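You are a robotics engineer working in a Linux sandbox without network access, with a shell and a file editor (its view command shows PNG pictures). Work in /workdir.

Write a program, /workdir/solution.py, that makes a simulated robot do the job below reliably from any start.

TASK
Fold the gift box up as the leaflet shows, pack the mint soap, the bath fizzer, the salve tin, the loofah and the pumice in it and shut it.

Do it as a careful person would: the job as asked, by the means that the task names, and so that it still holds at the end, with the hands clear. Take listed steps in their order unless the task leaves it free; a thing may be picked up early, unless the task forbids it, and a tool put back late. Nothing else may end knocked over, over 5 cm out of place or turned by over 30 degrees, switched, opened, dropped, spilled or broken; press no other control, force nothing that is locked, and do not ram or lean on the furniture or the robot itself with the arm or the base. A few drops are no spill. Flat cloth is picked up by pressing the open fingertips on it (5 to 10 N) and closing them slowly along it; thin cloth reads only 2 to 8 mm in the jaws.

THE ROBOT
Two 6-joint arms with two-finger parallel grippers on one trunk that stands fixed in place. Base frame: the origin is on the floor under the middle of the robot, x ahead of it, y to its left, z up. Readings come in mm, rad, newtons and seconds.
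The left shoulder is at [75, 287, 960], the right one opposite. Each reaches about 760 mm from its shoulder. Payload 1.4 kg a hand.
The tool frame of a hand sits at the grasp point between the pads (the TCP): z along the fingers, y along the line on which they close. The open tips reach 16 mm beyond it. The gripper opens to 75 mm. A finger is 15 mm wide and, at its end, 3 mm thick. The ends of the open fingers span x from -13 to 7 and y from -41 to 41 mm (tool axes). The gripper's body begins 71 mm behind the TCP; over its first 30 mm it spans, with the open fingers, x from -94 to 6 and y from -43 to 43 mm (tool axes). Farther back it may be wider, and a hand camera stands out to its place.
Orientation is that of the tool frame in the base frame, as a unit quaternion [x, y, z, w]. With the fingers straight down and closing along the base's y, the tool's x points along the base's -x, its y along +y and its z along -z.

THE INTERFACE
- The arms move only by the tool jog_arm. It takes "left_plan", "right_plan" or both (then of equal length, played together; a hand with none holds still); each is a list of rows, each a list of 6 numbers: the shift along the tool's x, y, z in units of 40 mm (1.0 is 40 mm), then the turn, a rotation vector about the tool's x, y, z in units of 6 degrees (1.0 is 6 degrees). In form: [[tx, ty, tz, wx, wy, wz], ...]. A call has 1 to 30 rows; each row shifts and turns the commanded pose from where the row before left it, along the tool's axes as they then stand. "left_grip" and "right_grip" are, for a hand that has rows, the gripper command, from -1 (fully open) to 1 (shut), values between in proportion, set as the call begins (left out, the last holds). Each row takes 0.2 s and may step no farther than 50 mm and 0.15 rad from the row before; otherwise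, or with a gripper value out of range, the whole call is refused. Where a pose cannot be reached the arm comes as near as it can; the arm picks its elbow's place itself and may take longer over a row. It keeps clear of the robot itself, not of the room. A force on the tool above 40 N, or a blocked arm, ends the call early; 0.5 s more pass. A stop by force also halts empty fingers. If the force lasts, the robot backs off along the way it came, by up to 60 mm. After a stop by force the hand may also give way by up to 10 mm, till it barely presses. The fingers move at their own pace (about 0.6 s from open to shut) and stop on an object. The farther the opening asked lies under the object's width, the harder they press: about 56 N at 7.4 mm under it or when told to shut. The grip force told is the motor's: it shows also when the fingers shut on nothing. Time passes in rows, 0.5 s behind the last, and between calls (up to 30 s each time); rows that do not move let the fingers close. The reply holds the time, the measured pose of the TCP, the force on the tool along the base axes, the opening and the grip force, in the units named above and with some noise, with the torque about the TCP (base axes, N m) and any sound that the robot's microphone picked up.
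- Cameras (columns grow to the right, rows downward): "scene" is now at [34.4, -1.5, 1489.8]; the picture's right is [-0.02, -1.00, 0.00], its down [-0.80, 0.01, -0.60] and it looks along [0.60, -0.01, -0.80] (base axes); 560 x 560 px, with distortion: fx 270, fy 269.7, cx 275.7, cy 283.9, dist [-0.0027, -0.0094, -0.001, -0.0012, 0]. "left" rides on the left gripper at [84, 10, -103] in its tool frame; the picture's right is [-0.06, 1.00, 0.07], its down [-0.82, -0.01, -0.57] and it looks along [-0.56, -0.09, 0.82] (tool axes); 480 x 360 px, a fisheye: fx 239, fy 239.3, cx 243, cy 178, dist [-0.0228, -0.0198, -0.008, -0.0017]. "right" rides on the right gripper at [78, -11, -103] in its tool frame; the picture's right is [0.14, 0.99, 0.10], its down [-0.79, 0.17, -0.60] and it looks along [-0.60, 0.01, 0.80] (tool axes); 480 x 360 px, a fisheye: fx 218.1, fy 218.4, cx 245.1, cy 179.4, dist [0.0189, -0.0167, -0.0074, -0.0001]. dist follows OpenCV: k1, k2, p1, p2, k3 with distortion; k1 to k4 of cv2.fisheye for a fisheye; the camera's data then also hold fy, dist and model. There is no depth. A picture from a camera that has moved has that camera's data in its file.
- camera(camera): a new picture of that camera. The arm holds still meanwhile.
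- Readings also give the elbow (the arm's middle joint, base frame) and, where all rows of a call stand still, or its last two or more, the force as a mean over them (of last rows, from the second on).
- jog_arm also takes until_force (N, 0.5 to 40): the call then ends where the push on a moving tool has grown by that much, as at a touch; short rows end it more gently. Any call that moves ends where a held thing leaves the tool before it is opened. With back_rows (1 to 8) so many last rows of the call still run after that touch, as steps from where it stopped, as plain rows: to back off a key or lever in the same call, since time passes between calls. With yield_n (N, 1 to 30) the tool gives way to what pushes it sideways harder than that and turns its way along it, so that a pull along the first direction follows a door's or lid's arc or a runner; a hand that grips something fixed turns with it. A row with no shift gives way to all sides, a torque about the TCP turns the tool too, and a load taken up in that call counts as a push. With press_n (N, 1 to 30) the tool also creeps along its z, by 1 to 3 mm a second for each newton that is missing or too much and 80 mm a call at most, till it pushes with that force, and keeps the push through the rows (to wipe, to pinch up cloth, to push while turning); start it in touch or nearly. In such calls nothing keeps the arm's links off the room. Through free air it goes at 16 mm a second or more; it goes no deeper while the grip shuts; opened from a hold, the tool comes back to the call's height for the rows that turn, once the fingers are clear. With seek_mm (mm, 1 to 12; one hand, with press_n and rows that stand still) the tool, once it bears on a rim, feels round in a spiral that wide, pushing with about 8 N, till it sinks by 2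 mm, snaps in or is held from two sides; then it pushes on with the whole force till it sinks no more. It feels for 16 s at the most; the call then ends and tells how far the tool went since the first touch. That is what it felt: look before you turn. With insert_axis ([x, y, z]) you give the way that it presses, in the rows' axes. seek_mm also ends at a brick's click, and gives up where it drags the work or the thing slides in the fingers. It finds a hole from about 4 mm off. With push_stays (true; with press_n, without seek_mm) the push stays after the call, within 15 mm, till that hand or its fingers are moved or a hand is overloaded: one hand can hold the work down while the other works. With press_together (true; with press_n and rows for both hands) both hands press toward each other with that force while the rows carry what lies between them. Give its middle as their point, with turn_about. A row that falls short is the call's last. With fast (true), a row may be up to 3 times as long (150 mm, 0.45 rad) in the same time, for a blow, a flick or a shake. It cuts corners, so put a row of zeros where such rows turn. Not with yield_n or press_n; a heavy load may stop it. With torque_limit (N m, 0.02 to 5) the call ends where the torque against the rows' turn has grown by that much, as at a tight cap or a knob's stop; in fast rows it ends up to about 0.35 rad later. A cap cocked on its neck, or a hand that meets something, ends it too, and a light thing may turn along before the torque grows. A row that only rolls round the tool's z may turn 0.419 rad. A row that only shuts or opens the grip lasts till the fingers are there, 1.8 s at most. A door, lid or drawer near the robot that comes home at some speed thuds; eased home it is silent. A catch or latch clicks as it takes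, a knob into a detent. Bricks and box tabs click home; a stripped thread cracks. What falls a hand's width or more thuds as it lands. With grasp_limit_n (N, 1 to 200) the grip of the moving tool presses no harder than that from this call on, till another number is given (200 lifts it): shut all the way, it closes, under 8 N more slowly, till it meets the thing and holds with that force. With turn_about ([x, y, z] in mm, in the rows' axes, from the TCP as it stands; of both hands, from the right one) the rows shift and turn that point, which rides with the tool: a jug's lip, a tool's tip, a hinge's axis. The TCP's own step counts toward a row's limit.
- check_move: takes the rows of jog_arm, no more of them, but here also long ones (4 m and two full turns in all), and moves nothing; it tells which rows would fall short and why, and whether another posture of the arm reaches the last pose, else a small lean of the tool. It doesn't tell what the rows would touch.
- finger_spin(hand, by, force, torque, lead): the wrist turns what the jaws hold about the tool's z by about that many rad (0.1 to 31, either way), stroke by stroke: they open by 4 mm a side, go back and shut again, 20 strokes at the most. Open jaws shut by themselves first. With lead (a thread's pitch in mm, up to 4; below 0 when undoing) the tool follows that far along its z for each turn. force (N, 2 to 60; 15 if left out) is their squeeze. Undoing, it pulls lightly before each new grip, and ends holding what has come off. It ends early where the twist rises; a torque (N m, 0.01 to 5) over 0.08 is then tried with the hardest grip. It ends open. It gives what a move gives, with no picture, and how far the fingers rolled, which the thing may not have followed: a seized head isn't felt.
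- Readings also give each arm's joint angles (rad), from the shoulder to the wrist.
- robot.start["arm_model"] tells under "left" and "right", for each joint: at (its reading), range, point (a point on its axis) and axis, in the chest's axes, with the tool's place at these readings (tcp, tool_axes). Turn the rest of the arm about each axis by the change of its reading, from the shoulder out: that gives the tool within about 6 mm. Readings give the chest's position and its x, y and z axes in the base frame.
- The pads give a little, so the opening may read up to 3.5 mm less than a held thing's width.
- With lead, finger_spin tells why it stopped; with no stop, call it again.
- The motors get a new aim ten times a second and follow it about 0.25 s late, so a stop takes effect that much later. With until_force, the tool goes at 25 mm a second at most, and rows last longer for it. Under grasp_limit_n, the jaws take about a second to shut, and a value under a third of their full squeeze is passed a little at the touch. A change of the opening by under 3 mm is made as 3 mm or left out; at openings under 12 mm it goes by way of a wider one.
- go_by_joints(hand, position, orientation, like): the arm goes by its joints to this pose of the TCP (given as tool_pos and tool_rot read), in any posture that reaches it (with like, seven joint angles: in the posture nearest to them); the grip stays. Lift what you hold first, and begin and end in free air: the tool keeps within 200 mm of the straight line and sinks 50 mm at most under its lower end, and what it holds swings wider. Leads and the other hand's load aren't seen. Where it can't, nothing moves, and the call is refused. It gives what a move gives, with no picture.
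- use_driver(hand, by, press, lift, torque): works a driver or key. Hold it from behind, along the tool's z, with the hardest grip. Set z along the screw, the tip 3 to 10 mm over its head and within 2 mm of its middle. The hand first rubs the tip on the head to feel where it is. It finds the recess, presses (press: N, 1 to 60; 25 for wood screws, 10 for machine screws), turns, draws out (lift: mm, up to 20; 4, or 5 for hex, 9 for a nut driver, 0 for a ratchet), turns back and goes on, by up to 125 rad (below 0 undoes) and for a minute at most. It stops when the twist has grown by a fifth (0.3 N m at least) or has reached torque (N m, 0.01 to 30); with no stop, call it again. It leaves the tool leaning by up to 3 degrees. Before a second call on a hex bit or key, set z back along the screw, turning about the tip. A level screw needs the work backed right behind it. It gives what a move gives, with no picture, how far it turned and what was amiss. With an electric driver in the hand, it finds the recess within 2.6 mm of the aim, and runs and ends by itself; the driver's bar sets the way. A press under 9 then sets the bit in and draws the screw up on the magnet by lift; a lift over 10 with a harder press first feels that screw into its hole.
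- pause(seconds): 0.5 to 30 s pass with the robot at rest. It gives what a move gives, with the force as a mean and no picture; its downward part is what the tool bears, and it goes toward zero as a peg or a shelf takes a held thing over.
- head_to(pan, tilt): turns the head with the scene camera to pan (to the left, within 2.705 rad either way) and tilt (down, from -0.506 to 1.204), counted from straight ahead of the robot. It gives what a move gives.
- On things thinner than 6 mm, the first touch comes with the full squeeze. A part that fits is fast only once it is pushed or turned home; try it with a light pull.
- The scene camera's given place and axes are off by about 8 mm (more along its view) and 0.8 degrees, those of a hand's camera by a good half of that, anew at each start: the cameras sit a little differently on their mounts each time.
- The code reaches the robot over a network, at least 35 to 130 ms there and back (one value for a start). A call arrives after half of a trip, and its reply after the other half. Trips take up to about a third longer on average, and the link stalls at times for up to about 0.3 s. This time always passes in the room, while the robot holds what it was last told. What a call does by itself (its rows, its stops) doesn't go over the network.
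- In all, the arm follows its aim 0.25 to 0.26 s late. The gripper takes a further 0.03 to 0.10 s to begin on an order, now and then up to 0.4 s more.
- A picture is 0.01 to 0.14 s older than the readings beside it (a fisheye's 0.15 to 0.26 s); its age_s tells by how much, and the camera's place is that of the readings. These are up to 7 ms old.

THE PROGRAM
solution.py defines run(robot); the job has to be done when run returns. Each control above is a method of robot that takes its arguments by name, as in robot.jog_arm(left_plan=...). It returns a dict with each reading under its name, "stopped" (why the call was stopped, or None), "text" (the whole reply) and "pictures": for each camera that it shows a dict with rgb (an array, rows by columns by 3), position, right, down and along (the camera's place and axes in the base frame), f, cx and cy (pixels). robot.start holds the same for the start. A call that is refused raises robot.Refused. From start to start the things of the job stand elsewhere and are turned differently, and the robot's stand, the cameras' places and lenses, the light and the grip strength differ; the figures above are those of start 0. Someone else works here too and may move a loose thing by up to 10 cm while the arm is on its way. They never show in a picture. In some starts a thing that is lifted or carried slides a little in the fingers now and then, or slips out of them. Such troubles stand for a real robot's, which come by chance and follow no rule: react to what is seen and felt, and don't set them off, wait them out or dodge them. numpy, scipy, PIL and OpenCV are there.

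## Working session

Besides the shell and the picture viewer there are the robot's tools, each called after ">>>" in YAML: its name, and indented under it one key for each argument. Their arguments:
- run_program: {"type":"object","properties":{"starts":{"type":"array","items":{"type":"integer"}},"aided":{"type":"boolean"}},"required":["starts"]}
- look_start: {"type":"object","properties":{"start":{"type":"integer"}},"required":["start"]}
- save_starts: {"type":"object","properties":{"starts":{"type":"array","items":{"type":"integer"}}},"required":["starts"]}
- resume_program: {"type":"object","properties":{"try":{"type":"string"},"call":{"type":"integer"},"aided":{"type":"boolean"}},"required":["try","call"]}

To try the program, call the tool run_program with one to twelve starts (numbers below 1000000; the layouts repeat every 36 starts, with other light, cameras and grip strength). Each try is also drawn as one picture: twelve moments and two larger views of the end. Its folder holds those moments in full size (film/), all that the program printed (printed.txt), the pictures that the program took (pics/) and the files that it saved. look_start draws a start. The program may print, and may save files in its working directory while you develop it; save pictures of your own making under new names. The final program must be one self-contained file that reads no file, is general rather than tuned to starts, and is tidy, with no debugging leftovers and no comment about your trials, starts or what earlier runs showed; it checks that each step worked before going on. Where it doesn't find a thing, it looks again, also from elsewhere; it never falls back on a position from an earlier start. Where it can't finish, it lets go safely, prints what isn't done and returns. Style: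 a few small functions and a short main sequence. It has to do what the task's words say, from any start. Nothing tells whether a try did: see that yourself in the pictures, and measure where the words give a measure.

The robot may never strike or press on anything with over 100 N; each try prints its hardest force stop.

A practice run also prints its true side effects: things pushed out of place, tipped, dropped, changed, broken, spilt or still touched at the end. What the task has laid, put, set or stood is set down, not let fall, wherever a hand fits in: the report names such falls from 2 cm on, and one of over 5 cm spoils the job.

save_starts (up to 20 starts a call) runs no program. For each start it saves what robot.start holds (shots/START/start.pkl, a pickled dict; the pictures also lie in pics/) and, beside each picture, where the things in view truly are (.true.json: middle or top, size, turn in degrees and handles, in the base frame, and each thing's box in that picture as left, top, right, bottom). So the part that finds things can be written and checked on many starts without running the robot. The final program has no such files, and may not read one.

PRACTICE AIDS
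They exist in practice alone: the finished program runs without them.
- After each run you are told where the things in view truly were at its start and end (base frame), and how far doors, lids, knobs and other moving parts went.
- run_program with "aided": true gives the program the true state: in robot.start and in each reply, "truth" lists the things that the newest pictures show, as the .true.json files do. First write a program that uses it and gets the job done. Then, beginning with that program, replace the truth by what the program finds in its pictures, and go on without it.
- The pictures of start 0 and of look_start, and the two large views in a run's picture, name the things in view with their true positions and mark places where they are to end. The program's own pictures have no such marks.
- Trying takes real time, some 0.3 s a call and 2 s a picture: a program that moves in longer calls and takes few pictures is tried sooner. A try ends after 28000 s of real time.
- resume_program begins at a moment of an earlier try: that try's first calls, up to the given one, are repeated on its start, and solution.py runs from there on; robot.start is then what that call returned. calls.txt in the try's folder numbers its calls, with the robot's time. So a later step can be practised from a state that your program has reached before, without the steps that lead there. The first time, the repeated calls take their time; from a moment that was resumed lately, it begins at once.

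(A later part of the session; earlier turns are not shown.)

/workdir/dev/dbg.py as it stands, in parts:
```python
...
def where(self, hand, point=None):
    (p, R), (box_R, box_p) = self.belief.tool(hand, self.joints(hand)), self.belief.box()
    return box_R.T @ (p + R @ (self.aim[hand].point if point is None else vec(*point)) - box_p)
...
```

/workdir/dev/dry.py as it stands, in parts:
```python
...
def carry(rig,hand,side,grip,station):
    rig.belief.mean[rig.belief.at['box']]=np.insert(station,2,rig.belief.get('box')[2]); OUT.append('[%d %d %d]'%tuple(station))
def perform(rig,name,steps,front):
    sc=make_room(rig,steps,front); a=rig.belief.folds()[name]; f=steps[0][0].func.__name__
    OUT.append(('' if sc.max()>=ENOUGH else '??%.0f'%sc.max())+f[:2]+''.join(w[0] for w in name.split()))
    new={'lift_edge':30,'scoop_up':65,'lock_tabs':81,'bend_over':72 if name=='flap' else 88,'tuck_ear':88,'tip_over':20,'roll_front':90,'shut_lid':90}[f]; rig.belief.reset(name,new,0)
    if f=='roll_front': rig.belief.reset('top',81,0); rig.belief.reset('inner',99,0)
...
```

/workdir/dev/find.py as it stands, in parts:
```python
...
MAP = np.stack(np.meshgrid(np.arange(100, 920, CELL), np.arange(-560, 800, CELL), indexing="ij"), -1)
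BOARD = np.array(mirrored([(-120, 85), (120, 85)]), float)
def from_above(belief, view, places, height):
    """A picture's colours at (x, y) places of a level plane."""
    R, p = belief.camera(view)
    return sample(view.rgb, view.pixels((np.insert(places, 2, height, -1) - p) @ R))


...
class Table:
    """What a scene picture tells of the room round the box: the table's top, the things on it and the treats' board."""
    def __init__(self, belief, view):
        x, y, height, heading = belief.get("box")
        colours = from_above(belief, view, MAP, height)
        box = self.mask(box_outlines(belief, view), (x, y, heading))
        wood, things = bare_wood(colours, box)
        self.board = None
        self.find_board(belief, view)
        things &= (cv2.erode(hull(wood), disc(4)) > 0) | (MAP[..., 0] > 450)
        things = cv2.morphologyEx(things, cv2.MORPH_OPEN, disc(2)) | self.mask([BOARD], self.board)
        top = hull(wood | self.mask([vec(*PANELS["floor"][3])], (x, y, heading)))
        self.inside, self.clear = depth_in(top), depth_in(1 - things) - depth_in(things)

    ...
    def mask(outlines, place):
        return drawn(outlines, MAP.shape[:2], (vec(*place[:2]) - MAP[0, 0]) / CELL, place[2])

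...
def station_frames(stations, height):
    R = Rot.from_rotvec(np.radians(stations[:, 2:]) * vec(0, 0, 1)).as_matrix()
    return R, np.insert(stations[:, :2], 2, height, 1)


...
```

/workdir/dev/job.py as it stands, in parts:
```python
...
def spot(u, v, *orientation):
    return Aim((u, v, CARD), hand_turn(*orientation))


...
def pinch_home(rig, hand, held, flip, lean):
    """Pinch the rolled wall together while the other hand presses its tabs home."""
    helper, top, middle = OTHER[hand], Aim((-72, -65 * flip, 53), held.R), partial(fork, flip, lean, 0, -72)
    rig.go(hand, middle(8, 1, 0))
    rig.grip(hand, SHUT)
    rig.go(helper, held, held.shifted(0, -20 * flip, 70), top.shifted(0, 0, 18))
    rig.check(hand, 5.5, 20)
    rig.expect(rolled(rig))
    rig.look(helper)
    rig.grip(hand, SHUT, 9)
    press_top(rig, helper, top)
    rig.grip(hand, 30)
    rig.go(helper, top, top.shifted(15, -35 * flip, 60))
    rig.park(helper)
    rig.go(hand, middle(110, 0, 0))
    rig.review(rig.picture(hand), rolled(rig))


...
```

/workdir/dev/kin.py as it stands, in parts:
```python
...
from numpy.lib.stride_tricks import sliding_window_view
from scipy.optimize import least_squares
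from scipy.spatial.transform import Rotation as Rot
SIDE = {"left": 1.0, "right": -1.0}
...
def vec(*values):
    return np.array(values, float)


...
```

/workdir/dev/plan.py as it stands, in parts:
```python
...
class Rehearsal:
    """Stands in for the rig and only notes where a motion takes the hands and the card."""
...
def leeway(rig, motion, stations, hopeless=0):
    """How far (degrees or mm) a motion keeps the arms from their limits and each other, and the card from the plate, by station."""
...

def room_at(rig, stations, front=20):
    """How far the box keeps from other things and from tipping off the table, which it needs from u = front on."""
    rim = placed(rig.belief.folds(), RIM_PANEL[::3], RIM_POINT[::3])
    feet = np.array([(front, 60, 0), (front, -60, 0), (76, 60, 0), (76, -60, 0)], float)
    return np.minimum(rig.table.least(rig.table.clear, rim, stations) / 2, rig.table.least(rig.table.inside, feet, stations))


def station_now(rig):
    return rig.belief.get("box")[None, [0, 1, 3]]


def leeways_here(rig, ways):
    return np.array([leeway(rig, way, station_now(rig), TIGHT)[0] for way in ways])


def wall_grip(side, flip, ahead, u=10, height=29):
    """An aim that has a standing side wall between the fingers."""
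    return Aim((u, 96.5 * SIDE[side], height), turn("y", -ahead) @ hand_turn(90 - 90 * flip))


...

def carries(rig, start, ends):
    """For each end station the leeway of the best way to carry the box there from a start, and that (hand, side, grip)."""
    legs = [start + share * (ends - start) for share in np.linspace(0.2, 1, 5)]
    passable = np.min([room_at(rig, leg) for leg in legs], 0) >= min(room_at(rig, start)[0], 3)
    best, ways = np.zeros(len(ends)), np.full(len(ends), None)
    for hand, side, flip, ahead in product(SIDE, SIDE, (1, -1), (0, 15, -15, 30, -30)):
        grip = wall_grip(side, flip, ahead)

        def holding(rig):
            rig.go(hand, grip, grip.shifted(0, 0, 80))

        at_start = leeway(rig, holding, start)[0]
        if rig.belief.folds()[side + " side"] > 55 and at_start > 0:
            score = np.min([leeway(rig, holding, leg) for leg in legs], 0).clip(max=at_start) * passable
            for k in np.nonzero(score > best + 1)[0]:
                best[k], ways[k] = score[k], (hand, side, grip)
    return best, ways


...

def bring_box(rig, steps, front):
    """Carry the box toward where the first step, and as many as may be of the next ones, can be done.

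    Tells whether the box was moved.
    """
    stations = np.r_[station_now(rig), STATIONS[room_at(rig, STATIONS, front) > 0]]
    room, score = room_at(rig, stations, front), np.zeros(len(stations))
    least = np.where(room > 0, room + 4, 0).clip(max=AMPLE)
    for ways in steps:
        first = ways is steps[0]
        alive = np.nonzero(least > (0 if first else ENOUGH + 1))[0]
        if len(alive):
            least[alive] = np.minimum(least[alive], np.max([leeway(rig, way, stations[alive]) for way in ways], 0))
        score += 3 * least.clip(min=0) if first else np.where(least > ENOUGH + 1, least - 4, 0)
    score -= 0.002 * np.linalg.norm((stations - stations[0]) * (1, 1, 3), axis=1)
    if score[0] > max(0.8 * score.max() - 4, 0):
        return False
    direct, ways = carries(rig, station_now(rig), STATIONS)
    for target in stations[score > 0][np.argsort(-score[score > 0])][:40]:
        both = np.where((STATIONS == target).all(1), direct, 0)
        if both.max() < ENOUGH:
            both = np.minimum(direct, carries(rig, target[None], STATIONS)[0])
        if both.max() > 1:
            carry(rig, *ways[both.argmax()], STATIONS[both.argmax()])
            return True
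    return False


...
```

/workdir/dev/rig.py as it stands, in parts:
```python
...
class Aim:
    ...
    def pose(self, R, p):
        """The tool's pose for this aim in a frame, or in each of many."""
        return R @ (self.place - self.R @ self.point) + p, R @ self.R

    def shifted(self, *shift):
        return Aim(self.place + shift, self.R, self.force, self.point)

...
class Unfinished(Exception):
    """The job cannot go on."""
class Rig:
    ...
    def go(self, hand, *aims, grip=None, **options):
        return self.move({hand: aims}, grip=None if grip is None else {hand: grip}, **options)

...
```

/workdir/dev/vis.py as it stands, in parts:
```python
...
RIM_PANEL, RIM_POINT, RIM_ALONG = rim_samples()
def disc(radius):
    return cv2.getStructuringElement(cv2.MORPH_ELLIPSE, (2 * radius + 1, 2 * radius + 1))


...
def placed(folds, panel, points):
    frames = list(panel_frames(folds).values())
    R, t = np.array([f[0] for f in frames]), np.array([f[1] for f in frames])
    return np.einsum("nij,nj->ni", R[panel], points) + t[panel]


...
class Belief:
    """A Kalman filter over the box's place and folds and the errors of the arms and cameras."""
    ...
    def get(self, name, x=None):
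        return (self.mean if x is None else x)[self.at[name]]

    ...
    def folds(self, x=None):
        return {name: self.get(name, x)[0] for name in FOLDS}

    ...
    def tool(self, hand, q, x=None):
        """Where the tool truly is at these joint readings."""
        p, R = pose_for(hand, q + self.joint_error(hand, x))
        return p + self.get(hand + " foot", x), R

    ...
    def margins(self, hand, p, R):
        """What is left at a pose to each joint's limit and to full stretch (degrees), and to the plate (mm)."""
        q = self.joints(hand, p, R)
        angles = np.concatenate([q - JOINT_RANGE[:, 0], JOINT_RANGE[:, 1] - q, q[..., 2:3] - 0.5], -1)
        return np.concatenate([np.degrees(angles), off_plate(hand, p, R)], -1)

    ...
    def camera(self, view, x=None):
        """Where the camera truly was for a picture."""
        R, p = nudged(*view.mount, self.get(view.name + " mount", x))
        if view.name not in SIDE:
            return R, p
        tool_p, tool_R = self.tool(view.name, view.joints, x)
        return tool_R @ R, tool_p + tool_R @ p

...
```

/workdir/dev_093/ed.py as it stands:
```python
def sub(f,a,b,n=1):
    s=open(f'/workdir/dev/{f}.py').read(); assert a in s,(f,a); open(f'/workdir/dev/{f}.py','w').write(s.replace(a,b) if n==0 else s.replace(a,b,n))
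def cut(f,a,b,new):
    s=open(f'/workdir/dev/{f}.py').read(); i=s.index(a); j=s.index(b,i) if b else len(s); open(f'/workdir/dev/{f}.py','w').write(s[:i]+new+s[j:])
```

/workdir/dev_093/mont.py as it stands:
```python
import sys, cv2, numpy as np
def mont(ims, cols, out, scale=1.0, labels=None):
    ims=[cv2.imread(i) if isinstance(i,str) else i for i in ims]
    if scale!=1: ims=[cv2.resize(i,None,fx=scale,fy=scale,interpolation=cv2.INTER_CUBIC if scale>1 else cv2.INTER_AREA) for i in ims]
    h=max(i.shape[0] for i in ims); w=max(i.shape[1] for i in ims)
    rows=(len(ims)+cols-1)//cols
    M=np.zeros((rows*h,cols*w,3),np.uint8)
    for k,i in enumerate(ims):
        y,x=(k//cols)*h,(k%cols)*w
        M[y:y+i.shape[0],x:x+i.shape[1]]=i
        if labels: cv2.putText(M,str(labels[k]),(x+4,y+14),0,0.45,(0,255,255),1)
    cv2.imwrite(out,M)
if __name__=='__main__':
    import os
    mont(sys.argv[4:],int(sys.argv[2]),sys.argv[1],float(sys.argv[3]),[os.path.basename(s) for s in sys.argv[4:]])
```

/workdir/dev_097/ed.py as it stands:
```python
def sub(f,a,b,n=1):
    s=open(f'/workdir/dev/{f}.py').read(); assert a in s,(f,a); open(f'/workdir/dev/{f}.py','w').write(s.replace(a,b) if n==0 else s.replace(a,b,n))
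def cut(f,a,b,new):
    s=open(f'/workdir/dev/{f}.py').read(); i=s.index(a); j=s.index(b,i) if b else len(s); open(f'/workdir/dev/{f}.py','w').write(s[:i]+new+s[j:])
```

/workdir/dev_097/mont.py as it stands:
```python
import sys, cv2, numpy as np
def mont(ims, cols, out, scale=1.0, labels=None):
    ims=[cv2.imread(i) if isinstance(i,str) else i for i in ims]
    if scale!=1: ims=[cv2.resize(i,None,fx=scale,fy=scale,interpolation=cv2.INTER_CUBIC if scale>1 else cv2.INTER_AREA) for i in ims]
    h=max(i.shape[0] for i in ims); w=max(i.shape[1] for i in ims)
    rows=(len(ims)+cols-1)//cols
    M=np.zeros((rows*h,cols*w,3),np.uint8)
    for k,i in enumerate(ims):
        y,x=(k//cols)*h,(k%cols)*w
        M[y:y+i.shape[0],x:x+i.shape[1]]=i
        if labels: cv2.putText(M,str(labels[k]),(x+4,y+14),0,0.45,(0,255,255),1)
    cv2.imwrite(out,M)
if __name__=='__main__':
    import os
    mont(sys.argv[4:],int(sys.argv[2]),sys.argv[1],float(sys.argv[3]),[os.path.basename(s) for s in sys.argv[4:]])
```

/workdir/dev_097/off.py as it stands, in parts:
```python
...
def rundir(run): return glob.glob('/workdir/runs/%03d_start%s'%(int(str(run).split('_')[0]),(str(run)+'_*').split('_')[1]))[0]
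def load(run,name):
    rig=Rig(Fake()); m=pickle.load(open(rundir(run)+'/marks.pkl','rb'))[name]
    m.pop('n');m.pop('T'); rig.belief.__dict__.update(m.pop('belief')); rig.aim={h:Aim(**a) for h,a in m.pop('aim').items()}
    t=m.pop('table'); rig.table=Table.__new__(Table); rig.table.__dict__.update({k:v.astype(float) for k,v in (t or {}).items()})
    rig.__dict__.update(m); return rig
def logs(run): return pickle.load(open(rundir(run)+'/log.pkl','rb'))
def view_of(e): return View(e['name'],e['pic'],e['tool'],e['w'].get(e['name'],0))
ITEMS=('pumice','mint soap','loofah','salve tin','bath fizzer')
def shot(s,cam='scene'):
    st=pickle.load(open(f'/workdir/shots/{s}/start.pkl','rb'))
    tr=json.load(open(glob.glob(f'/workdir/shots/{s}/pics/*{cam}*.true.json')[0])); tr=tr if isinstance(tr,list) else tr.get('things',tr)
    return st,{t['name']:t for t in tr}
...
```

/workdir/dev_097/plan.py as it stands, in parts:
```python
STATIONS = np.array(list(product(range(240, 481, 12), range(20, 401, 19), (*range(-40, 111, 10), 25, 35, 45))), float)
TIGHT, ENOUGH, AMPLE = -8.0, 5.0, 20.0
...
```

```bash
cd /workdir && cp -r dev dev_101 && python3 - <<'E'
exec(open('/workdir/dev/ed.py').read())
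cut('plan','def room_at','def station_now','''def room_at(rig, stations, front=20):
    """A leeway for keeping the box off other things and on the table, which it needs under it from u = front on."""
    rim = placed(rig.belief.folds(), RIM_PANEL[::3], RIM_POINT[::3])
    feet = np.array([(front, 60, 0), (front, -60, 0), (76, 60, 0), (76, -60, 0)], float)
    clear, inside = rig.table.least(rig.table.clear, rim, stations), rig.table.least(rig.table.inside, feet, stations)
    return np.minimum(np.interp(clear, (-24, 6, 32), (0, 7, AMPLE)), (inside + 4) * (inside > 0))


''')
sub('plan','''    passable = np.min([room_at(rig, leg) for leg in legs], 0) >= min(room_at(rig, start)[0], 3)
''','''    passable = np.min([room_at(rig, leg) for leg in legs], 0) >= least
''')
sub('plan','''def carries(rig, start, ends):
    """For each end station the leeway of the best way to carry the box there from a start, and that (hand, side, grip)."""''','''def carries(rig, start, ends, least):
    """For each end station the leeway of the best way to carry the box there with some least room, and that (hand, side, grip)."""''')
sub('plan','''    room, score = room_at(rig, stations, front), np.zeros(len(stations))
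    least = np.where(room > 0, room + 4, 0).clip(max=AMPLE)
''','''    least, score = room_at(rig, stations, front), np.zeros(len(stations))
''')
cut('plan','''    direct, ways = carries(rig, station_now(rig), STATIONS)''','def perform','''    return any(carry_toward(rig, target) for target in stations[score > 0][np.argsort(-score[score > 0])][:40])


def make_room(rig, steps, front):
    """Move the box until the first of some steps is within reach; gives the leeway of each of that step's ways."""
    for _ in range(5):
        if min(leeways_here(rig, steps[0]).max(), room_at(rig, station_now(rig), front)[0]) >= ENOUGH or not bring_box(rig, steps, front):
            break
    scores = leeways_here(rig, steps[0])
    if scores.max() <= TIGHT:
        raise Unfinished("there is no room to work on the box")
    return scores


''')
sub('plan','def bring_box','''def carry_toward(rig, target):
    """Carry the box to a station, or to one from which another grip takes it there; tells whether there was a way."""
    start = station_now(rig)
    least = min(room_at(rig, np.r_[start, [target]]).min() - 1, 7)
    direct, ways = carries(rig, start, STATIONS, least)
    both = np.where((STATIONS == target).all(1), direct, 0)
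    if both.max() < ENOUGH and direct.any():
        both = np.minimum(direct, carries(rig, target[None], STATIONS, least)[0])
    if both.max() > 1:
        carry(rig, *ways[both.argmax()], STATIONS[both.argmax()])
    return both.max() > 1


def bring_box''')
E
cat dev/dry.py; python3 - <<'E'
exec(open('/workdir/dev/off.py').read())
rig=load('100_5','405'); print(np.unique(rig.table.clear.clip(-10,30)))
import time
t=time.time(); carries(rig,station_now(rig),STATIONS,3); print(time.time()-t,len(STATIONS))
E
```

```text
exec(open('/workdir/dev/off.py').read())
import time
LEAF={5:(75,82,207,58),6:(55,55,166,38),7:(8,50,133,45),8:(130,40,234,48),12:(70,56,191,56),20:(72,54,180,48),22:(105,62,208,73),23:(110,72,232,70),24:(50,42,156,35),25:(70,42,195,40),26:(150,50,253,55),27:(85,52,203,60),31:(75,68,185,62),32:(75,80,187,55)}
def layout(s):
    st,T=shot(s); v=View('scene',st['pictures']['scene']); b=T['gift box']; rig=Rig(Fake()); B=rig.belief
    B.reset('box',(*b['centre'],(b['yaw']+240)%360-150),1); t=rig.table=Table(B,v)
    top=(t.inside>0).astype(np.uint8); top[MAP[...,0]>560]=0
    pts=np.argwhere(top>0); near=np.array([(pts[pts[:,1]==c,0].min(),c) for c in range(130,235) if (pts[:,1]==c).any()]); k=np.polyfit(near[:,1],near[:,0],1)
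    I,J=np.indices(top.shape); top=((I>np.polyval(k,J))&(MAP[...,0]>195)).astype(np.uint8)
    top=cv2.fillConvexPoly(top,cv2.convexHull(cv2.findNonZero(top|t.mask(box_outlines(B,v),station_now(rig)[0]))),1)
    tb=T.get('treats board'); t.board=vec(*tb['centre'][:2],tb['yaw']+90*(tb['size'][0]<tb['size'][1])) if tb else t.board; th=t.mask([BOARD],t.board)
    th=cv2.dilate(th,disc(1)); c0,r0,c1,r1=LEAF.get(s,(60,30,250,30)); a,bb=vec(888-3.5*r0,700-3.5*c0),vec(888-3.5*r1,700-3.5*c1)
    th|=t.mask([np.array([a,bb,bb+(300,0),a+(300,0)])],(0,0,0))
    t.inside,t.clear=depth_in(top),depth_in(1-th)-depth_in(th); return rig
OUT=[]
def carry(rig,hand,side,grip,station):
    rig.belief.mean[rig.belief.at['box']]=np.insert(station,2,rig.belief.get('box')[2]); OUT.append('[%d %d %d]'%tuple(station))
def perform(rig,name,steps,front):
    sc=make_room(rig,steps,front); a=rig.belief.folds()[name]; f=steps[0][0].func.__name__
    OUT.append(('' if sc.max()>=ENOUGH else '??%.0f'%sc.max())+f[:2]+''.join(w[0] for w in name.split()))
    new={'lift_edge':30,'scoop_up':65,'lock_tabs':81,'bend_over':72 if name=='flap' else 88,'tuck_ear':88,'tip_over':20,'roll_front':90,'shut_lid':90}[f]; rig.belief.reset(name,new,0)
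    if f=='roll_front': rig.belief.reset('top',81,0); rig.belief.reset('inner',99,0)
def dry(s):
    real=sorted(glob.glob(f'/workdir/runs/*_start{s}/trace.pkl')); real=[r for r in real if r>'/workdir/runs/091' and logs(r.split('/')[-2].replace('start',''))[0]['n']<9]
    if real:
        r=real[-1].split('/')[-2].replace('start',''); rig=load(r,next(iter(pickle.load(open(rundir(r)+'/marks.pkl','rb'))))); rig.table=Table(rig.belief,view_of(logs(r)[7]))
    else: rig=layout(s)
    OUT[:]=[str(s),'[%d %d %d]'%tuple(station_now(rig)[0])]; t=time.time()
    try:
        for st in STAGES: fold(rig,st)
    except Unfinished: OUT.append('**'+st.task.split()[-1])
    return ' '.join(OUT)+' %.0fs'%(time.time()-t)
if __name__=='__main__':
    from multiprocessing import Pool
    with Pool(2) as p: R=p.map(dry,[int(a) for a in sys.argv[1:]] or range(36),1)
    open('/tmp/dry.txt','w').write('\n'.join(R))
    for r in R:
        w=r.split(); bad=[x for x in w if x[:2] in('**','??')]; first=9
        if bad or first<8 or len(R)<8: print(r if len(R)<8 else ' '.join(w[:4]+bad))
    print('carries',[r.count('[')-1 for r in R],'time',max(int(r.split()[-1][:-1]) for r in R))
[-10.  -9.  -8.  -6.  -5.  -4.  -3.  -2.  -1.   0.   2.   3.   4.   5.   7.   8.  11.  12.  14.  16.  24.  25.  28.  30.]
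1.3378980159759521 8379
```

```bash
cd /workdir && python3 - <<'E'
exec(open('/workdir/dev/off.py').read())
rig=load('100_5','405'); r0=load('100_5',next(iter(pickle.load(open(rundir('100_5')+'/marks.pkl','rb'))))); v=view_of(logs('100_5')[7]); t=Table(r0.belief,v)
im=from_above(r0.belief,v,MAP,738)[...,::-1].astype(np.uint8).copy()
def cont(m,c): cv2.drawContours(big,[k*4+2 for k in cv2.findContours(m.astype(np.uint8),cv2.RETR_LIST,cv2.CHAIN_APPROX_NONE)[0]],-1,c,1)
big=cv2.resize(im,None,fx=4,fy=4,interpolation=cv2.INTER_CUBIC); cont(t.clear<0,(0,0,255)); cont(t.inside>0,(0,160,0))
rim=placed(rig.belief.folds(),RIM_PANEL,RIM_POINT)
for s,c in (((348,229,45),(255,0,0)),((384,153,-10),(0,0,0))):
    R,p=station_frames(vec(s),0); P=((rim@R[0].T+p[0])[:,:2]-MAP[0,0])
    for a in P: cv2.circle(big,(int(a[1])+2,int(a[0])+2),1,c,-1)
cv2.imwrite('/tmp/a.png',big[::-1,::-1][130:,100:1000])
E
```

```text
(no output)
```

View /tmp/a.png

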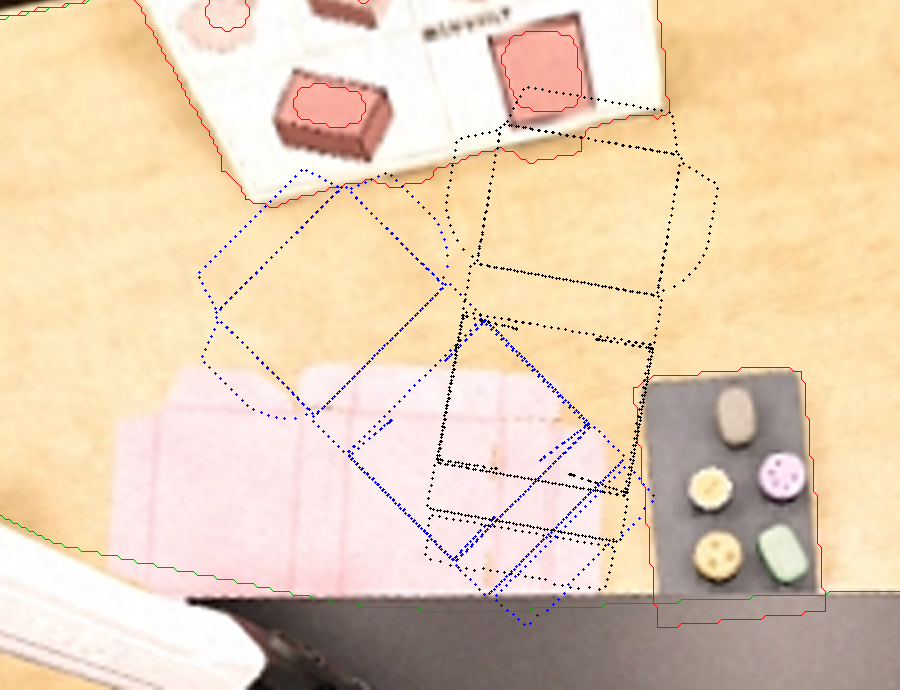

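```bash
cd /workdir && python3 - <<'E'
exec(open('/workdir/dev/ed.py').read())
sub('find','''        things = cv2.morphologyEx(things, cv2.MORPH_OPEN, disc(2)) | self.mask([BOARD], self.board)
''','''        things = binary_fill_holes(cv2.morphologyEx(things, cv2.MORPH_OPEN, disc(2))) | self.mask([BOARD], self.board)
''')
sub('kin','from scipy.optimize','from scipy.ndimage import binary_fill_holes\nfrom scipy.optimize')
E
cat > /tmp/t5.py <<'E'
exec(open('/workdir/dev/off.py').read())
rig=load('100_5','405'); r0=load('100_5',next(iter(pickle.load(open(rundir('100_5')+'/marks.pkl','rb'))))); rig.table=Table(r0.belief,view_of(logs('100_5')[7]))
st=STATIONS[room_at(rig,STATIONS,-72)>4]
class Only:
    def __init__(s,r,h): s.r,s.h=r,h
    def __getattr__(s,k):
        f=getattr(s.r,k)
        return lambda *a,**kw: None if a and isinstance(a[0],str) and a[0]!=s.h and k in('go','approach','travel') else f(*a,**kw)
def why(w,s):
    R,p=station_frames(s[None],738); sc=Rehearsal(w).scenes; m=[(rig.belief.margins(h,*a.pose(R[0],p[0])),h,a.place) for b,s in zip(sc,sc[1:]) for h,a in s.items() if a is not b.get(h)]
    return [(int(x.min()),int(x.argmin()),h[0],pl.astype(int).tolist()) for x,h,pl in sorted(m,key=lambda t:t[0].min())[:3]]
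if __name__=='__main__':
  print(len(st),{h:(int(st[st[:,2]==h,0].min()),int(st[st[:,2]==h,0].max()),int(st[st[:,2]==h,1].min())) for h in np.unique(st[:,2])})
  for flip in (-1,1):
   for lean in (-10,0,10,20,33):
    w0=partial(roll_front,hand='right',flip=flip,lean=lean,held=spot(25,10,-10,10,-34)); w=lambda r:w0(Only(r,'right'))
    l=leeway(rig,w,st,-25); j=l.argmax(); print(flip,lean,st[j],l.max().round(),(l>5).sum(),why(w,st[j]))
E
python3 /tmp/t5.py; grep -n "def margins" -A12 dev/vis.py
```

```text
1252 {np.float64(-40.0): (276, 348, 267), np.float64(-30.0): (276, 324, 248), np.float64(-20.0): (264, 312, 210), np.float64(-10.0): (264, 312, 172), np.float64(0.0): (252, 312, 172), np.float64(10.0): (264, 312, 172), np.float64(20.0): (264, 300, 172), np.float64(25.0): (276, 300, 191), np.float64(30.0): (276, 300, 210), np.float64(35.0): (276, 312, 229), np.float64(40.0): (276, 324, 229), np.float64(45.0): (276, 348, 229), np.float64(50.0): (276, 384, 248), np.float64(60.0): (264, 444, 248), np.float64(70.0): (264, 468, 248), np.float64(80.0): (252, 480, 248), np.float64(90.0): (240, 480, 229), np.float64(100.0): (252, 480, 191), np.float64(110.0): (264, 480, 134)}
-1 -10 [276. 248.  80.] 1.0 0 [(3, 5, 'r', [-150, -185, 110]), (4, 29, 'r', [-167, -45, 95]), (4, 29, 'r', [-167, -45, 54])]
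-1 0 [288. 248.  70.] -17.0 0 [(-17, 12, 'r', [-72, -45, 110]), (0, 29, 'r', [-167, -45, 54]), (0, 29, 'r', [-150, -45, 56])]
-1 10 [300. 248.  60.] -18.0 0 [(-18, 12, 'r', [-72, -45, 110]), (-2, 29, 'r', [-105, -45, 83]), (0, 29, 'r', [-167, -45, 54])]
-1 20 [324. 248.  50.] -17.0 0 [(-17, 12, 'r', [-72, -45, 110]), (5, 12, 'r', [-80, -45, 8]), (8, 29, 'r', [-105, -45, 83])]
-1 33 [324. 248.  50.] -7.0 0 [(-4, 12, 'r', [-72, -45, 110]), (2, 9, 'r', [-150, -185, 110]), (10, 12, 'r', [-80, -45, 8])]
1 -10 [264. 248. 110.] -25.0 0 [(-34, 12, 'r', [-72, 45, 110]), (-33, 24, 'r', [-150, 185, 110]), (-30, 12, 'r', [-80, 45, 8])]
1 0 [360. 305.  80.] -25.0 0 [(-57, 12, 'r', [-72, 45, 110]), (-52, 12, 'r', [-80, 45, 8]), (-49, 12, 'r', [-81, 45, 18])]
1 10 [312. 248. 110.] -17.0 0 [(-17, 12, 'r', [-72, 45, 110]), (-5, 24, 'r', [-150, 185, 110]), (0, 20, 'r', [-81, 45, 18])]
1 20 [480. 134. 110.] 20.0 2 [(19, 12, 'r', [-72, 45, 110]), (29, 12, 'r', [-80, 45, 8]), (30, 12, 'r', [-170, 45, 115])]
1 33 [480. 134. 110.] 20.0 10 [(22, 20, 'r', [-150, 185, 110]), (48, 12, 'r', [-72, 45, 110]), (54, 12, 'r', [-80, 45, 8])]
291:    def margins(self, hand, p, R):
292-        """What is left at a pose to each joint's limit and to full stretch (degrees), and to the plate (mm)."""
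293-        q = self.joints(hand, p, R)
294-        angles = np.concatenate([q - JOINT_RANGE[:, 0], JOINT_RANGE[:, 1] - q, q[..., 2:3] - 0.5], -1)
295-        return np.concatenate([np.degrees(angles), off_plate(hand, p, R)], -1)
296-
297-    def slack(self, hand, p, R):
298-        return self.margins(hand, p, R).min(-1)
299-
300-    def camera(self, view, x=None):
301-        """Where the camera truly was for a picture."""
302-        R, p = nudged(*view.mount, self.get(view.name + " mount", x))
303-        if view.name not in SIDE:
```

```bash
cd /workdir && python3 - <<'E'
exec(open('/workdir/dev/ed.py').read())
sub('job','rig.go(hand, middle(110, 0, 0))','rig.go(hand, middle(105, 10, 0))')
cut('plan','def carries','def carry(','''def carries(rig, start):
    """For each station the least room on the way from a start, the leeway of the best carry there and its (hand, side, grip)."""
    legs = [start + share * (STATIONS - start) for share in np.linspace(0.2, 1, 5)]
    best, ways = np.zeros(len(STATIONS)), np.full(len(STATIONS), None)
    for hand, side, flip, ahead in product(SIDE, SIDE, (1, -1), (0, 15, -15, 30, -30)):
        grip = wall_grip(side, flip, ahead)

        def holding(rig):
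            rig.go(hand, grip, grip.shifted(0, 0, 80))

        at_start = leeway(rig, holding, start[None])[0]
        if rig.belief.folds()[side + " side"] > 55 and at_start > 0:
            score = np.min([leeway(rig, holding, leg) for leg in legs], 0).clip(max=at_start)
            for k in np.nonzero(score > best + 1)[0]:
                best[k], ways[k] = score[k], (hand, side, grip)
    return np.min([room_at(rig, leg) for leg in legs], 0), best, ways


''')
cut('plan','def carry_toward','def bring_box','''def carry_toward(rig, targets):
    """Carry the box to the first target that it can get to, or to where another grip takes over; tells whether it did."""
    start = station_now(rig)[0]
    room, direct, ways = carries(rig, start)
    for target in targets if direct.any() else ():
        needed = min(room_at(rig, vec(start, target)).min() - 1, 7)
        score = direct * (room >= needed) * (STATIONS == target).all(1)
        if score.max() < ENOUGH:
            more_room, onward, _ = carries(rig, target)
            score = np.minimum(direct, onward) * (np.minimum(room, more_room) >= needed)
        if score.max() > 1:
            carry(rig, *ways[score.argmax()], STATIONS[score.argmax()])
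            return True
    return False


''')
sub('plan','return any(carry_toward(rig, target) for target in stations[score > 0][np.argsort(-score[score > 0])][:40])','return carry_toward(rig, stations[score > 0][np.argsort(-score[score > 0])][:40])')
E
cp /tmp/dry.txt /tmp/dry_old.txt; OMP_NUM_THREADS=1 timeout 500 python3 dev/dry.py 5 25 23 6
```

```text
5 [274 276 86] lirs scrs [240 286 0] [300 381 -40] lils scls bels [240 362 10] [288 400 40] bers [408 400 70] tulbe [240 343 25] [300 343 -40] tulfe [264 191 0] [288 324 90] turbe turfe tif [348 229 50] rof [240 305 40] lilw sclw belw lirw scrw berw lif scf bef [324 286 90] tib shl 42s
25 [346 125 11] lils scls bels lirs scrs bers tulbe [336 134 35] turfe [240 115 10] [324 267 -30] tulfe [240 20 45] [300 248 60] turbe [324 248 60] tif [240 39 30] [360 96 25] rof [252 286 45] lirw lilw sclw belw scrw berw lif scf bef tib [360 96 90] shl 57s
23 [276 274 33] lirs scrs bers [288 191 -20] lils scls bels tulbe turbe [312 210 -30] tulfe [240 267 -30] [336 229 40] turfe tif [360 267 40] rof [288 286 10] lilw sclw belw lirw [240 210 50] scrw berw lif scf bef tib [336 191 90] shl 36s
6 [371 298 39] lils scls lirs scrs bers [312 362 -30] bels tulfe tulbe [276 362 100] turbe turfe tif [372 210 40] rof [240 305 45] lirw lilw sclw belw scrw berw lif scf bef tib [336 96 90] shl 23s
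carries [12, 10, 8, 5] time 57
```

```bash
cd /workdir && sed -n '/mark pack/,$p' runs/100_start21/log.txt | tr -s ' ' | cut -c1-170 | head -24; sed -n '/mark pack/,$p' runs/098_start9/log.txt | tr -s ' ' | cut -c1-170 | head -8; python3 - <<'E'
exec(open('/workdir/dev/off.py').read())
o=[]
for s in range(36):
    st,T=shot(s); d=[(round(np.hypot(T[n]['centre'][0]-60,T[n]['centre'][1]+300)),n[:4]) for n in ITEMS if n in T]; o.append((max(d)[0],s,max(d)[1],min(d)[0]))
print(sorted(o)[::-1][:12], min(x[3] for x in o))
E
```

```text
== mark pack 645 t=1034 
646 carry lr [240 39 45] > 
663 carry lr [396 58 100] > 
685 take right [-270 -119 9] 53x35 y60 s0.79 lean20 mint [ -3 -10 7] y58 put [-25 -48] [-2 -7 -5] y73 
711 take left [-154 -240 9] 53x35 y30 s0.85 lean31 pumi [5 4 8] y32 
slipped [(array([54, 75]), np.float64(0.61), 'mint [ -83 -129 9] y73')] 
736 take left [-165 -266 9] 53x35 y10 s0.80 lean31 pumi [6 3 8] y8 
754 take left [-162 -306 2] 58x38 y30 s0.60 lean31 pumi [ 4 7 15] y20 
772 take left [-162 -321 2] 53x35 y20 s0.53 lean31 pumi [ 5 6 14] y25 tilt42 
790 take left [-176 -326 2] 53x35 y20 s0.60 lean31 pumi [ 7 4 12] y18 tilt23 
808 take right [-188 -336 2] 41x41 y80 s0.56 lean31 pumi [11 7 7] y11 
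827 take right [-172 -322 2] 41x41 y80 s0.66 lean31 pumi [ -9 -13 7] y8 
845 take left [-179 -355 2] 53x35 y10 s0.74 lean31 pumi [3 9 7] y5 
863 take right [-170 -334 2] 41x41 y80 s0.63 lean31 pumi [ -7 -14 7] y0 
881 take right [-183 -342 2] 41x41 y80 s0.61 lean31 pumi [ 6 -12 7] y0 
900 take right [-183 -349 2] 53x35 y0 s0.83 lean31 pumi [ 3 -10 7] y179 
918 take right [-182 -347 2] 53x35 y0 s0.82 lean31 pumi [ 1 -11 7] y179 
936 take right [-180 -345 2] 53x35 y0 s0.63 lean31 pumi [ 0 -10 7] y0 
954 take right [-179 -344 2] 53x35 y0 s0.82 lean31 pumi [ 0 -11 7] y1 
972 take right [-179 -344 2] 53x35 y0 s0.82 lean31 pumi [ 0 -12 7] y1 
990 take right [-177 -345 2] 53x35 y0 s0.85 lean31 pumi [ -1 -12 7] y0 
1008 take right [-179 -345 2] 53x35 y0 s0.86 lean31 pumi [ 2 -11 7] y1 
1026 take right [-182 -370 2] 53x35 y0 s0.76 lean30 pumi [ 5 13 7] y1 
1045 take left [-179 -373 2] 53x35 y0 s0.78 lean31 pumi [ 3 14 7] y2 
== mark pack 651 t=978 
652 carry ll [360 96 80] > ls=92 lbe=87/95 
674 take right [-256 -185 9] 58x38 y79 s0.89 lean0 mint [-4 2 8] y80 put [-25 -48] [-3 1 -5] y61 
698 take right [-147 -176 9] 47x47 y100 s0.94 lean0 loof [-6 1 10] y100 put [-25 52] [ 0 2 -3] y99 
724 take right [-201 -108 9] 44x44 y99 s0.90 lean0 salv [0 2 9] y12 put [31 24] [ 2 4 -4] y141 
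747 take right [ -86 -252 9] 53x35 y29 s0.64 lean38 pumi [12 13 10] y30 
764 take right [ -44 -278 2] 63x42 y29 s0.72 lean39 pumi [-12 19 17] y31 
781 take right [ -84 -264 9] 63x42 y9 s0.77 lean39 pumi [-3 2 10] y10 put [ 31 -52] [ 0 -1 -7] y175 
[(651, 6, 'bath', 507), (643, 21, 'pumi', 466), (606, 9, 'pumi', 423), (588, 24, 'pumi', 437), (587, 0, 'mint', 420), (586, 11, 'mint', 428), (568, 13, 'salv', 465), (551, 7, 'salv', 451), (544, 12, 'salv', 415), (527, 29, 'mint', 418), (514, 16, 'mint', 390), (509, 32, 'pumi', 348)] 185
```

```bash
cd /workdir && dev/T 100_21 686-722 737-745; echo; dev/T 98_9 748-757; python3 - <<'E'
exec(open('/workdir/dev/off.py').read())
for r,ns in (('100_21',(685,711,736)),('98_9',(747,764,781))):
  for e in logs(r):
    if e['n'] in ns:
        B=Belief(); B.mean=e['before'][0]; h=e['name']; p,R=B.tool(h,e['q'][h]); t=e['T']['pumice']
        print(e['n'],h,p,'z',R[:,2]*100,'y',R[:,1]*100,'q',np.degrees(e['q'][h]).round(),t['centre'],t['yaw'],t['size'],'off',e['off'],'cam',B.camera(view_of(e))[1])
ims=[]
for r,ns in (('100_21',(685,711,736)),('98_9',(747,764,781))): ims+=[view_of(e).rgb[...,::-1].astype(np.uint8) for e in logs(r) if e['n'] in ns]
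mont(ims,3,'/tmp/a.png',0.8,['']*6)
E
```

```text
686 r -270,-119,87 d -1,3,-5 F 0,-3,0 w55  [2 0 1] -0.0
687 r -270,-119,50 d -1,-2,5 F 0,0,1 w55  
688 r -270,-119,50 d 0,1,-2 F 0,4,1 w55  
689 r -270,-119,50 d 1,-1,0 F 0,-7,0 w55  
690 r -270,-119,22 d 1,1,3 F 0,7,0 w55  
692 r -270,-119,80 d 0,3,-6 F 0,0,-2 w35  
693 r -25,-48,80 d 1,1,-2 F -7,8,0 w35  
696 r -25,-48,44 d 0,-2,3 F 5,-5,-1 w35  [ 4 -1 1] 0.0
697 r -25,-48,44 d -1,3,-4 F -6,8,-1 w35  
698 r -25,-48,44 d 0,1,-3 F -4,6,0 w35  
699 r -25,-48,44 d 0,1,-1 F -5,7,-1 w35  
700 r -25,-48,16 d 0,-1,3 F 0,0,0 w35  
702 r -25,-48,80 d 0,-1,-4 F -1,1,-2 w44  
704 r -25,-48,106 d 1,-1,-5 F 4,-6,0 w0  
705 r -512,204,210 d -1,2,-1 F 3,3,-2 w0  
708 l -146,-231,106 d 0,-5,4 F -2,-3,-1 w75  [3 0 1] 0.0
712 l -154,-240,91 d 1,-2,6 F 6,9,0 w60  
713 l -154,-240,54 d 1,-1,3 F 1,1,0 w60  
714 l -154,-240,54 d 0,-2,3 F 3,4,3 w60  
715 l -154,-240,54 d -1,-1,4 F -1,-3,1 w60  
716 l -154,-240,54 d 1,3,-6 F 6,8,2 w60  
717 l -154,-240,54 d 0,1,-4 F 1,1,0 w60  
718 l -154,-240,54 d 0,-2,0 F -5,-9,-2 w60  
719 l -154,-240,26 d -3,-2,13 F 1,2,2 w60  
722 l -132,-227,117 d -2,1,-3 F 2,4,0 w20  
737 l -165,-266,91 d 0,0,3 F 6,8,1 w55  [ 1 -1 1] -0.2
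738 l -165,-266,54 d 1,-1,7 F 5,9,2 w55  
739 l -165,-266,54 d -1,-3,7 F 5,6,1 w55  
740 l -165,-266,54 d -4,-1,6 F -4,-6,0 w55  
741 l -165,-266,54 d -2,-2,4 F 5,6,3 w55  
742 l -165,-266,54 d -3,-1,4 F 0,-1,3 w55  
743 l -165,-266,54 d -2,1,3 F 5,7,3 w55  
744 l -165,-266,26 d -8,-4,31 F 2,4,4 w55  

748 l 438,191,193 d -1,-2,-1 F -4,3,-2 w75  [-1 0 1] 0.1
749 r -86,-252,87 d -1,-1,3 F -6,10,0 w68  
750 r -86,-252,50 d -1,-3,5 F -2,3,0 w68  
751 r -86,-252,50 d -2,2,-5 F 1,-3,0 w68  
752 r -86,-252,50 d 0,-2,2 F -1,3,0 w68  
753 r -86,-252,50 d 0,0,0 F 1,0,0 w68  
754 r -86,-252,22 d 3,-5,19 F -1,0,2 w68  
757 r -110,-245,114 d -1,2,-5 F 4,-4,0 w20  
685 right [ 560.6 -185.4  837.3] z [ 32.2 -11.6 -94. ] y [34.1 94.   0.1] q [ 14.  59.  49.  61. 100.  30.] [648.0, -41.0, 749.0] -48.0 [56.0, 37.0, 22.0] off [-3.2  4.3  2.4  0.5] cam [ 447.3 -155.2  902.4]
711 left [644.1 -39.9 839.5] z [ 34.5 -51.7 -78.3] y [-92.2  -2.9 -38.7] q [ 23.  75.  33.  37.  72. 112.] [648.0, -41.0, 749.0] -48.0 [56.0, 37.0, 22.0] off [-3.2  4.3  2.4  0.5] cam [583.  -51.9 949.8]
736 left [669.6 -38.4 841.7] z [ 45.9 -50.2 -73.3] y [-86.6  -6.9 -49.5] q [ 23.  75.  34.  29.  76. 113.] [676.0, -44.0, 749.0] -72.0 [56.0, 37.0, 22.0] off [-3.2  4.3  2.4  0.5] cam [596.1 -52.8 943.7]
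747 left [591.4  -5.2 851.2] z [ 39.5 -47.1 -78.9] y [85.7 49.8 13.2] q [ 28.  66.  38.  43.  77. -30.] [594.0, -14.0, 769.0] -69.0 [59.0, 40.0, 23.0] off [ 0.4  0.4  3.  -0.2] cam [543.   97.7 885.1]
764 right [620.9  -0.4 842.8] z [ 59.4  15.  -79. ] y [-25.6  96.7  -1. ] q [30. 67. 38. 36. 99. 12.] [617.0, 0.0, 769.0] -68.0 [59.0, 40.0, 23.0] off [ 0.4  0.4  3.  -0.2] cam [490.4 -39.3 870.8]
781 right [614.6 -31.5 861.1] z [ 27.3  56.5 -77.8] y [-95.4  26.4 -14.3] q [ 22.  62.  43.  41.  64. -48.] [615.0, -31.0, 769.0] -89.0 [59.0, 40.0, 23.0] off [ 0.4  0.4  3.  -0.2] cam [ 578.8 -163.   888.1]
```

View /tmp/a.png

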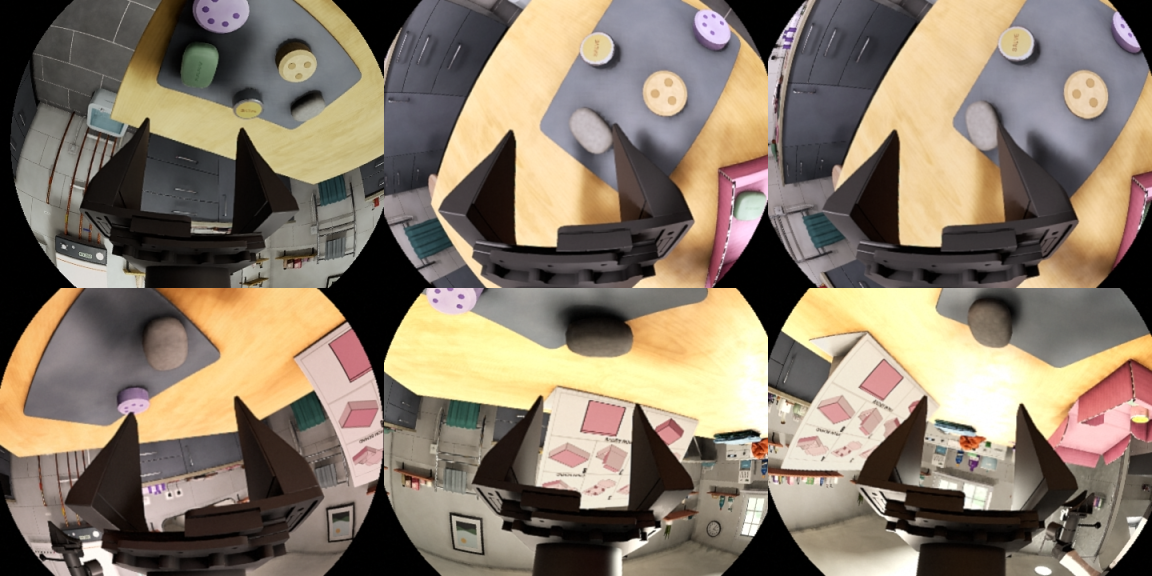

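```bash
cd /workdir && grep -h "^slipped" runs/09*/log.txt runs/100*/log.txt | cut -c1-200; grep -n "def finger_edges" -A8 dev/vis.py; python3 - <<'E'
exec(open('/workdir/dev/off.py').read())
L=[];P=[]
for d in sorted(glob.glob('/workdir/runs/*')):
    if int(d.split('/')[-1][:3])<95 or not os.path.exists(d+'/trace.pkl'): continue
    for e in pickle.load(open(d+'/trace.pkl','rb')):
        if e['at'][1]=='rig.go(hand, pick)': L.append(round(np.linalg.norm(e['pos']-e['aim'])))
        if e['at'][1]=='rig.go(hand, put, speed=80)': P.append(round(np.linalg.norm(e['pos']-e['aim'])))
print(sorted(Counter(L).items())); print(sorted(Counter(P).items()))
E
grep -ho "lean[0-9]*" runs/09[5-9]*/log.txt runs/100_start{52,24,25,26}/log.txt | sort | uniq -c | tr '\n' ' '; grep -ho "take [a-z]*" runs/09[5-9]*/log.txt | sort | uniq -c
```

```text
slipped [(array([54, 75]), np.float64(0.61), 'mint [ -83 -129    9] y73')] 
74:def finger_edges(opening):
75-    """For each finger, points on its four edges in the tool's frame."""
76-    z = np.arange(16.0, -60, -6)
77-    thickness = np.interp(-z, (-16, 8, 28, 48), (3, 5.5, 14, 23))
78-    finger = np.concatenate([np.c_[x, opening / 2 + y, z] for x in (6 + 0 * z, z - 21) for y in (0 * z, thickness)])
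79-    return np.array([finger, finger * (1, -1, 1)])
80-
81-
82-class View:
[(0, 1), (1, 9), (2, 32), (3, 22), (4, 19), (5, 11), (6, 1), (7, 1), (11, 1), (14, 1), (20, 1), (32, 2), (38, 1), (41, 1), (45, 1), (46, 2), (47, 1), (50, 5), (51, 2), (52, 1), (53, 1), (56, 1), (58, 1)]
[(1, 2), (2, 9), (3, 20), (4, 24), (5, 15), (6, 9), (7, 6), (8, 3), (9, 1), (11, 1), (27, 1)]
     58 lean0       4 lean10       2 lean13       6 lean20       5 lean30       1 lean38       2 lean39      20 lean8      14 take left
     63 take right
```

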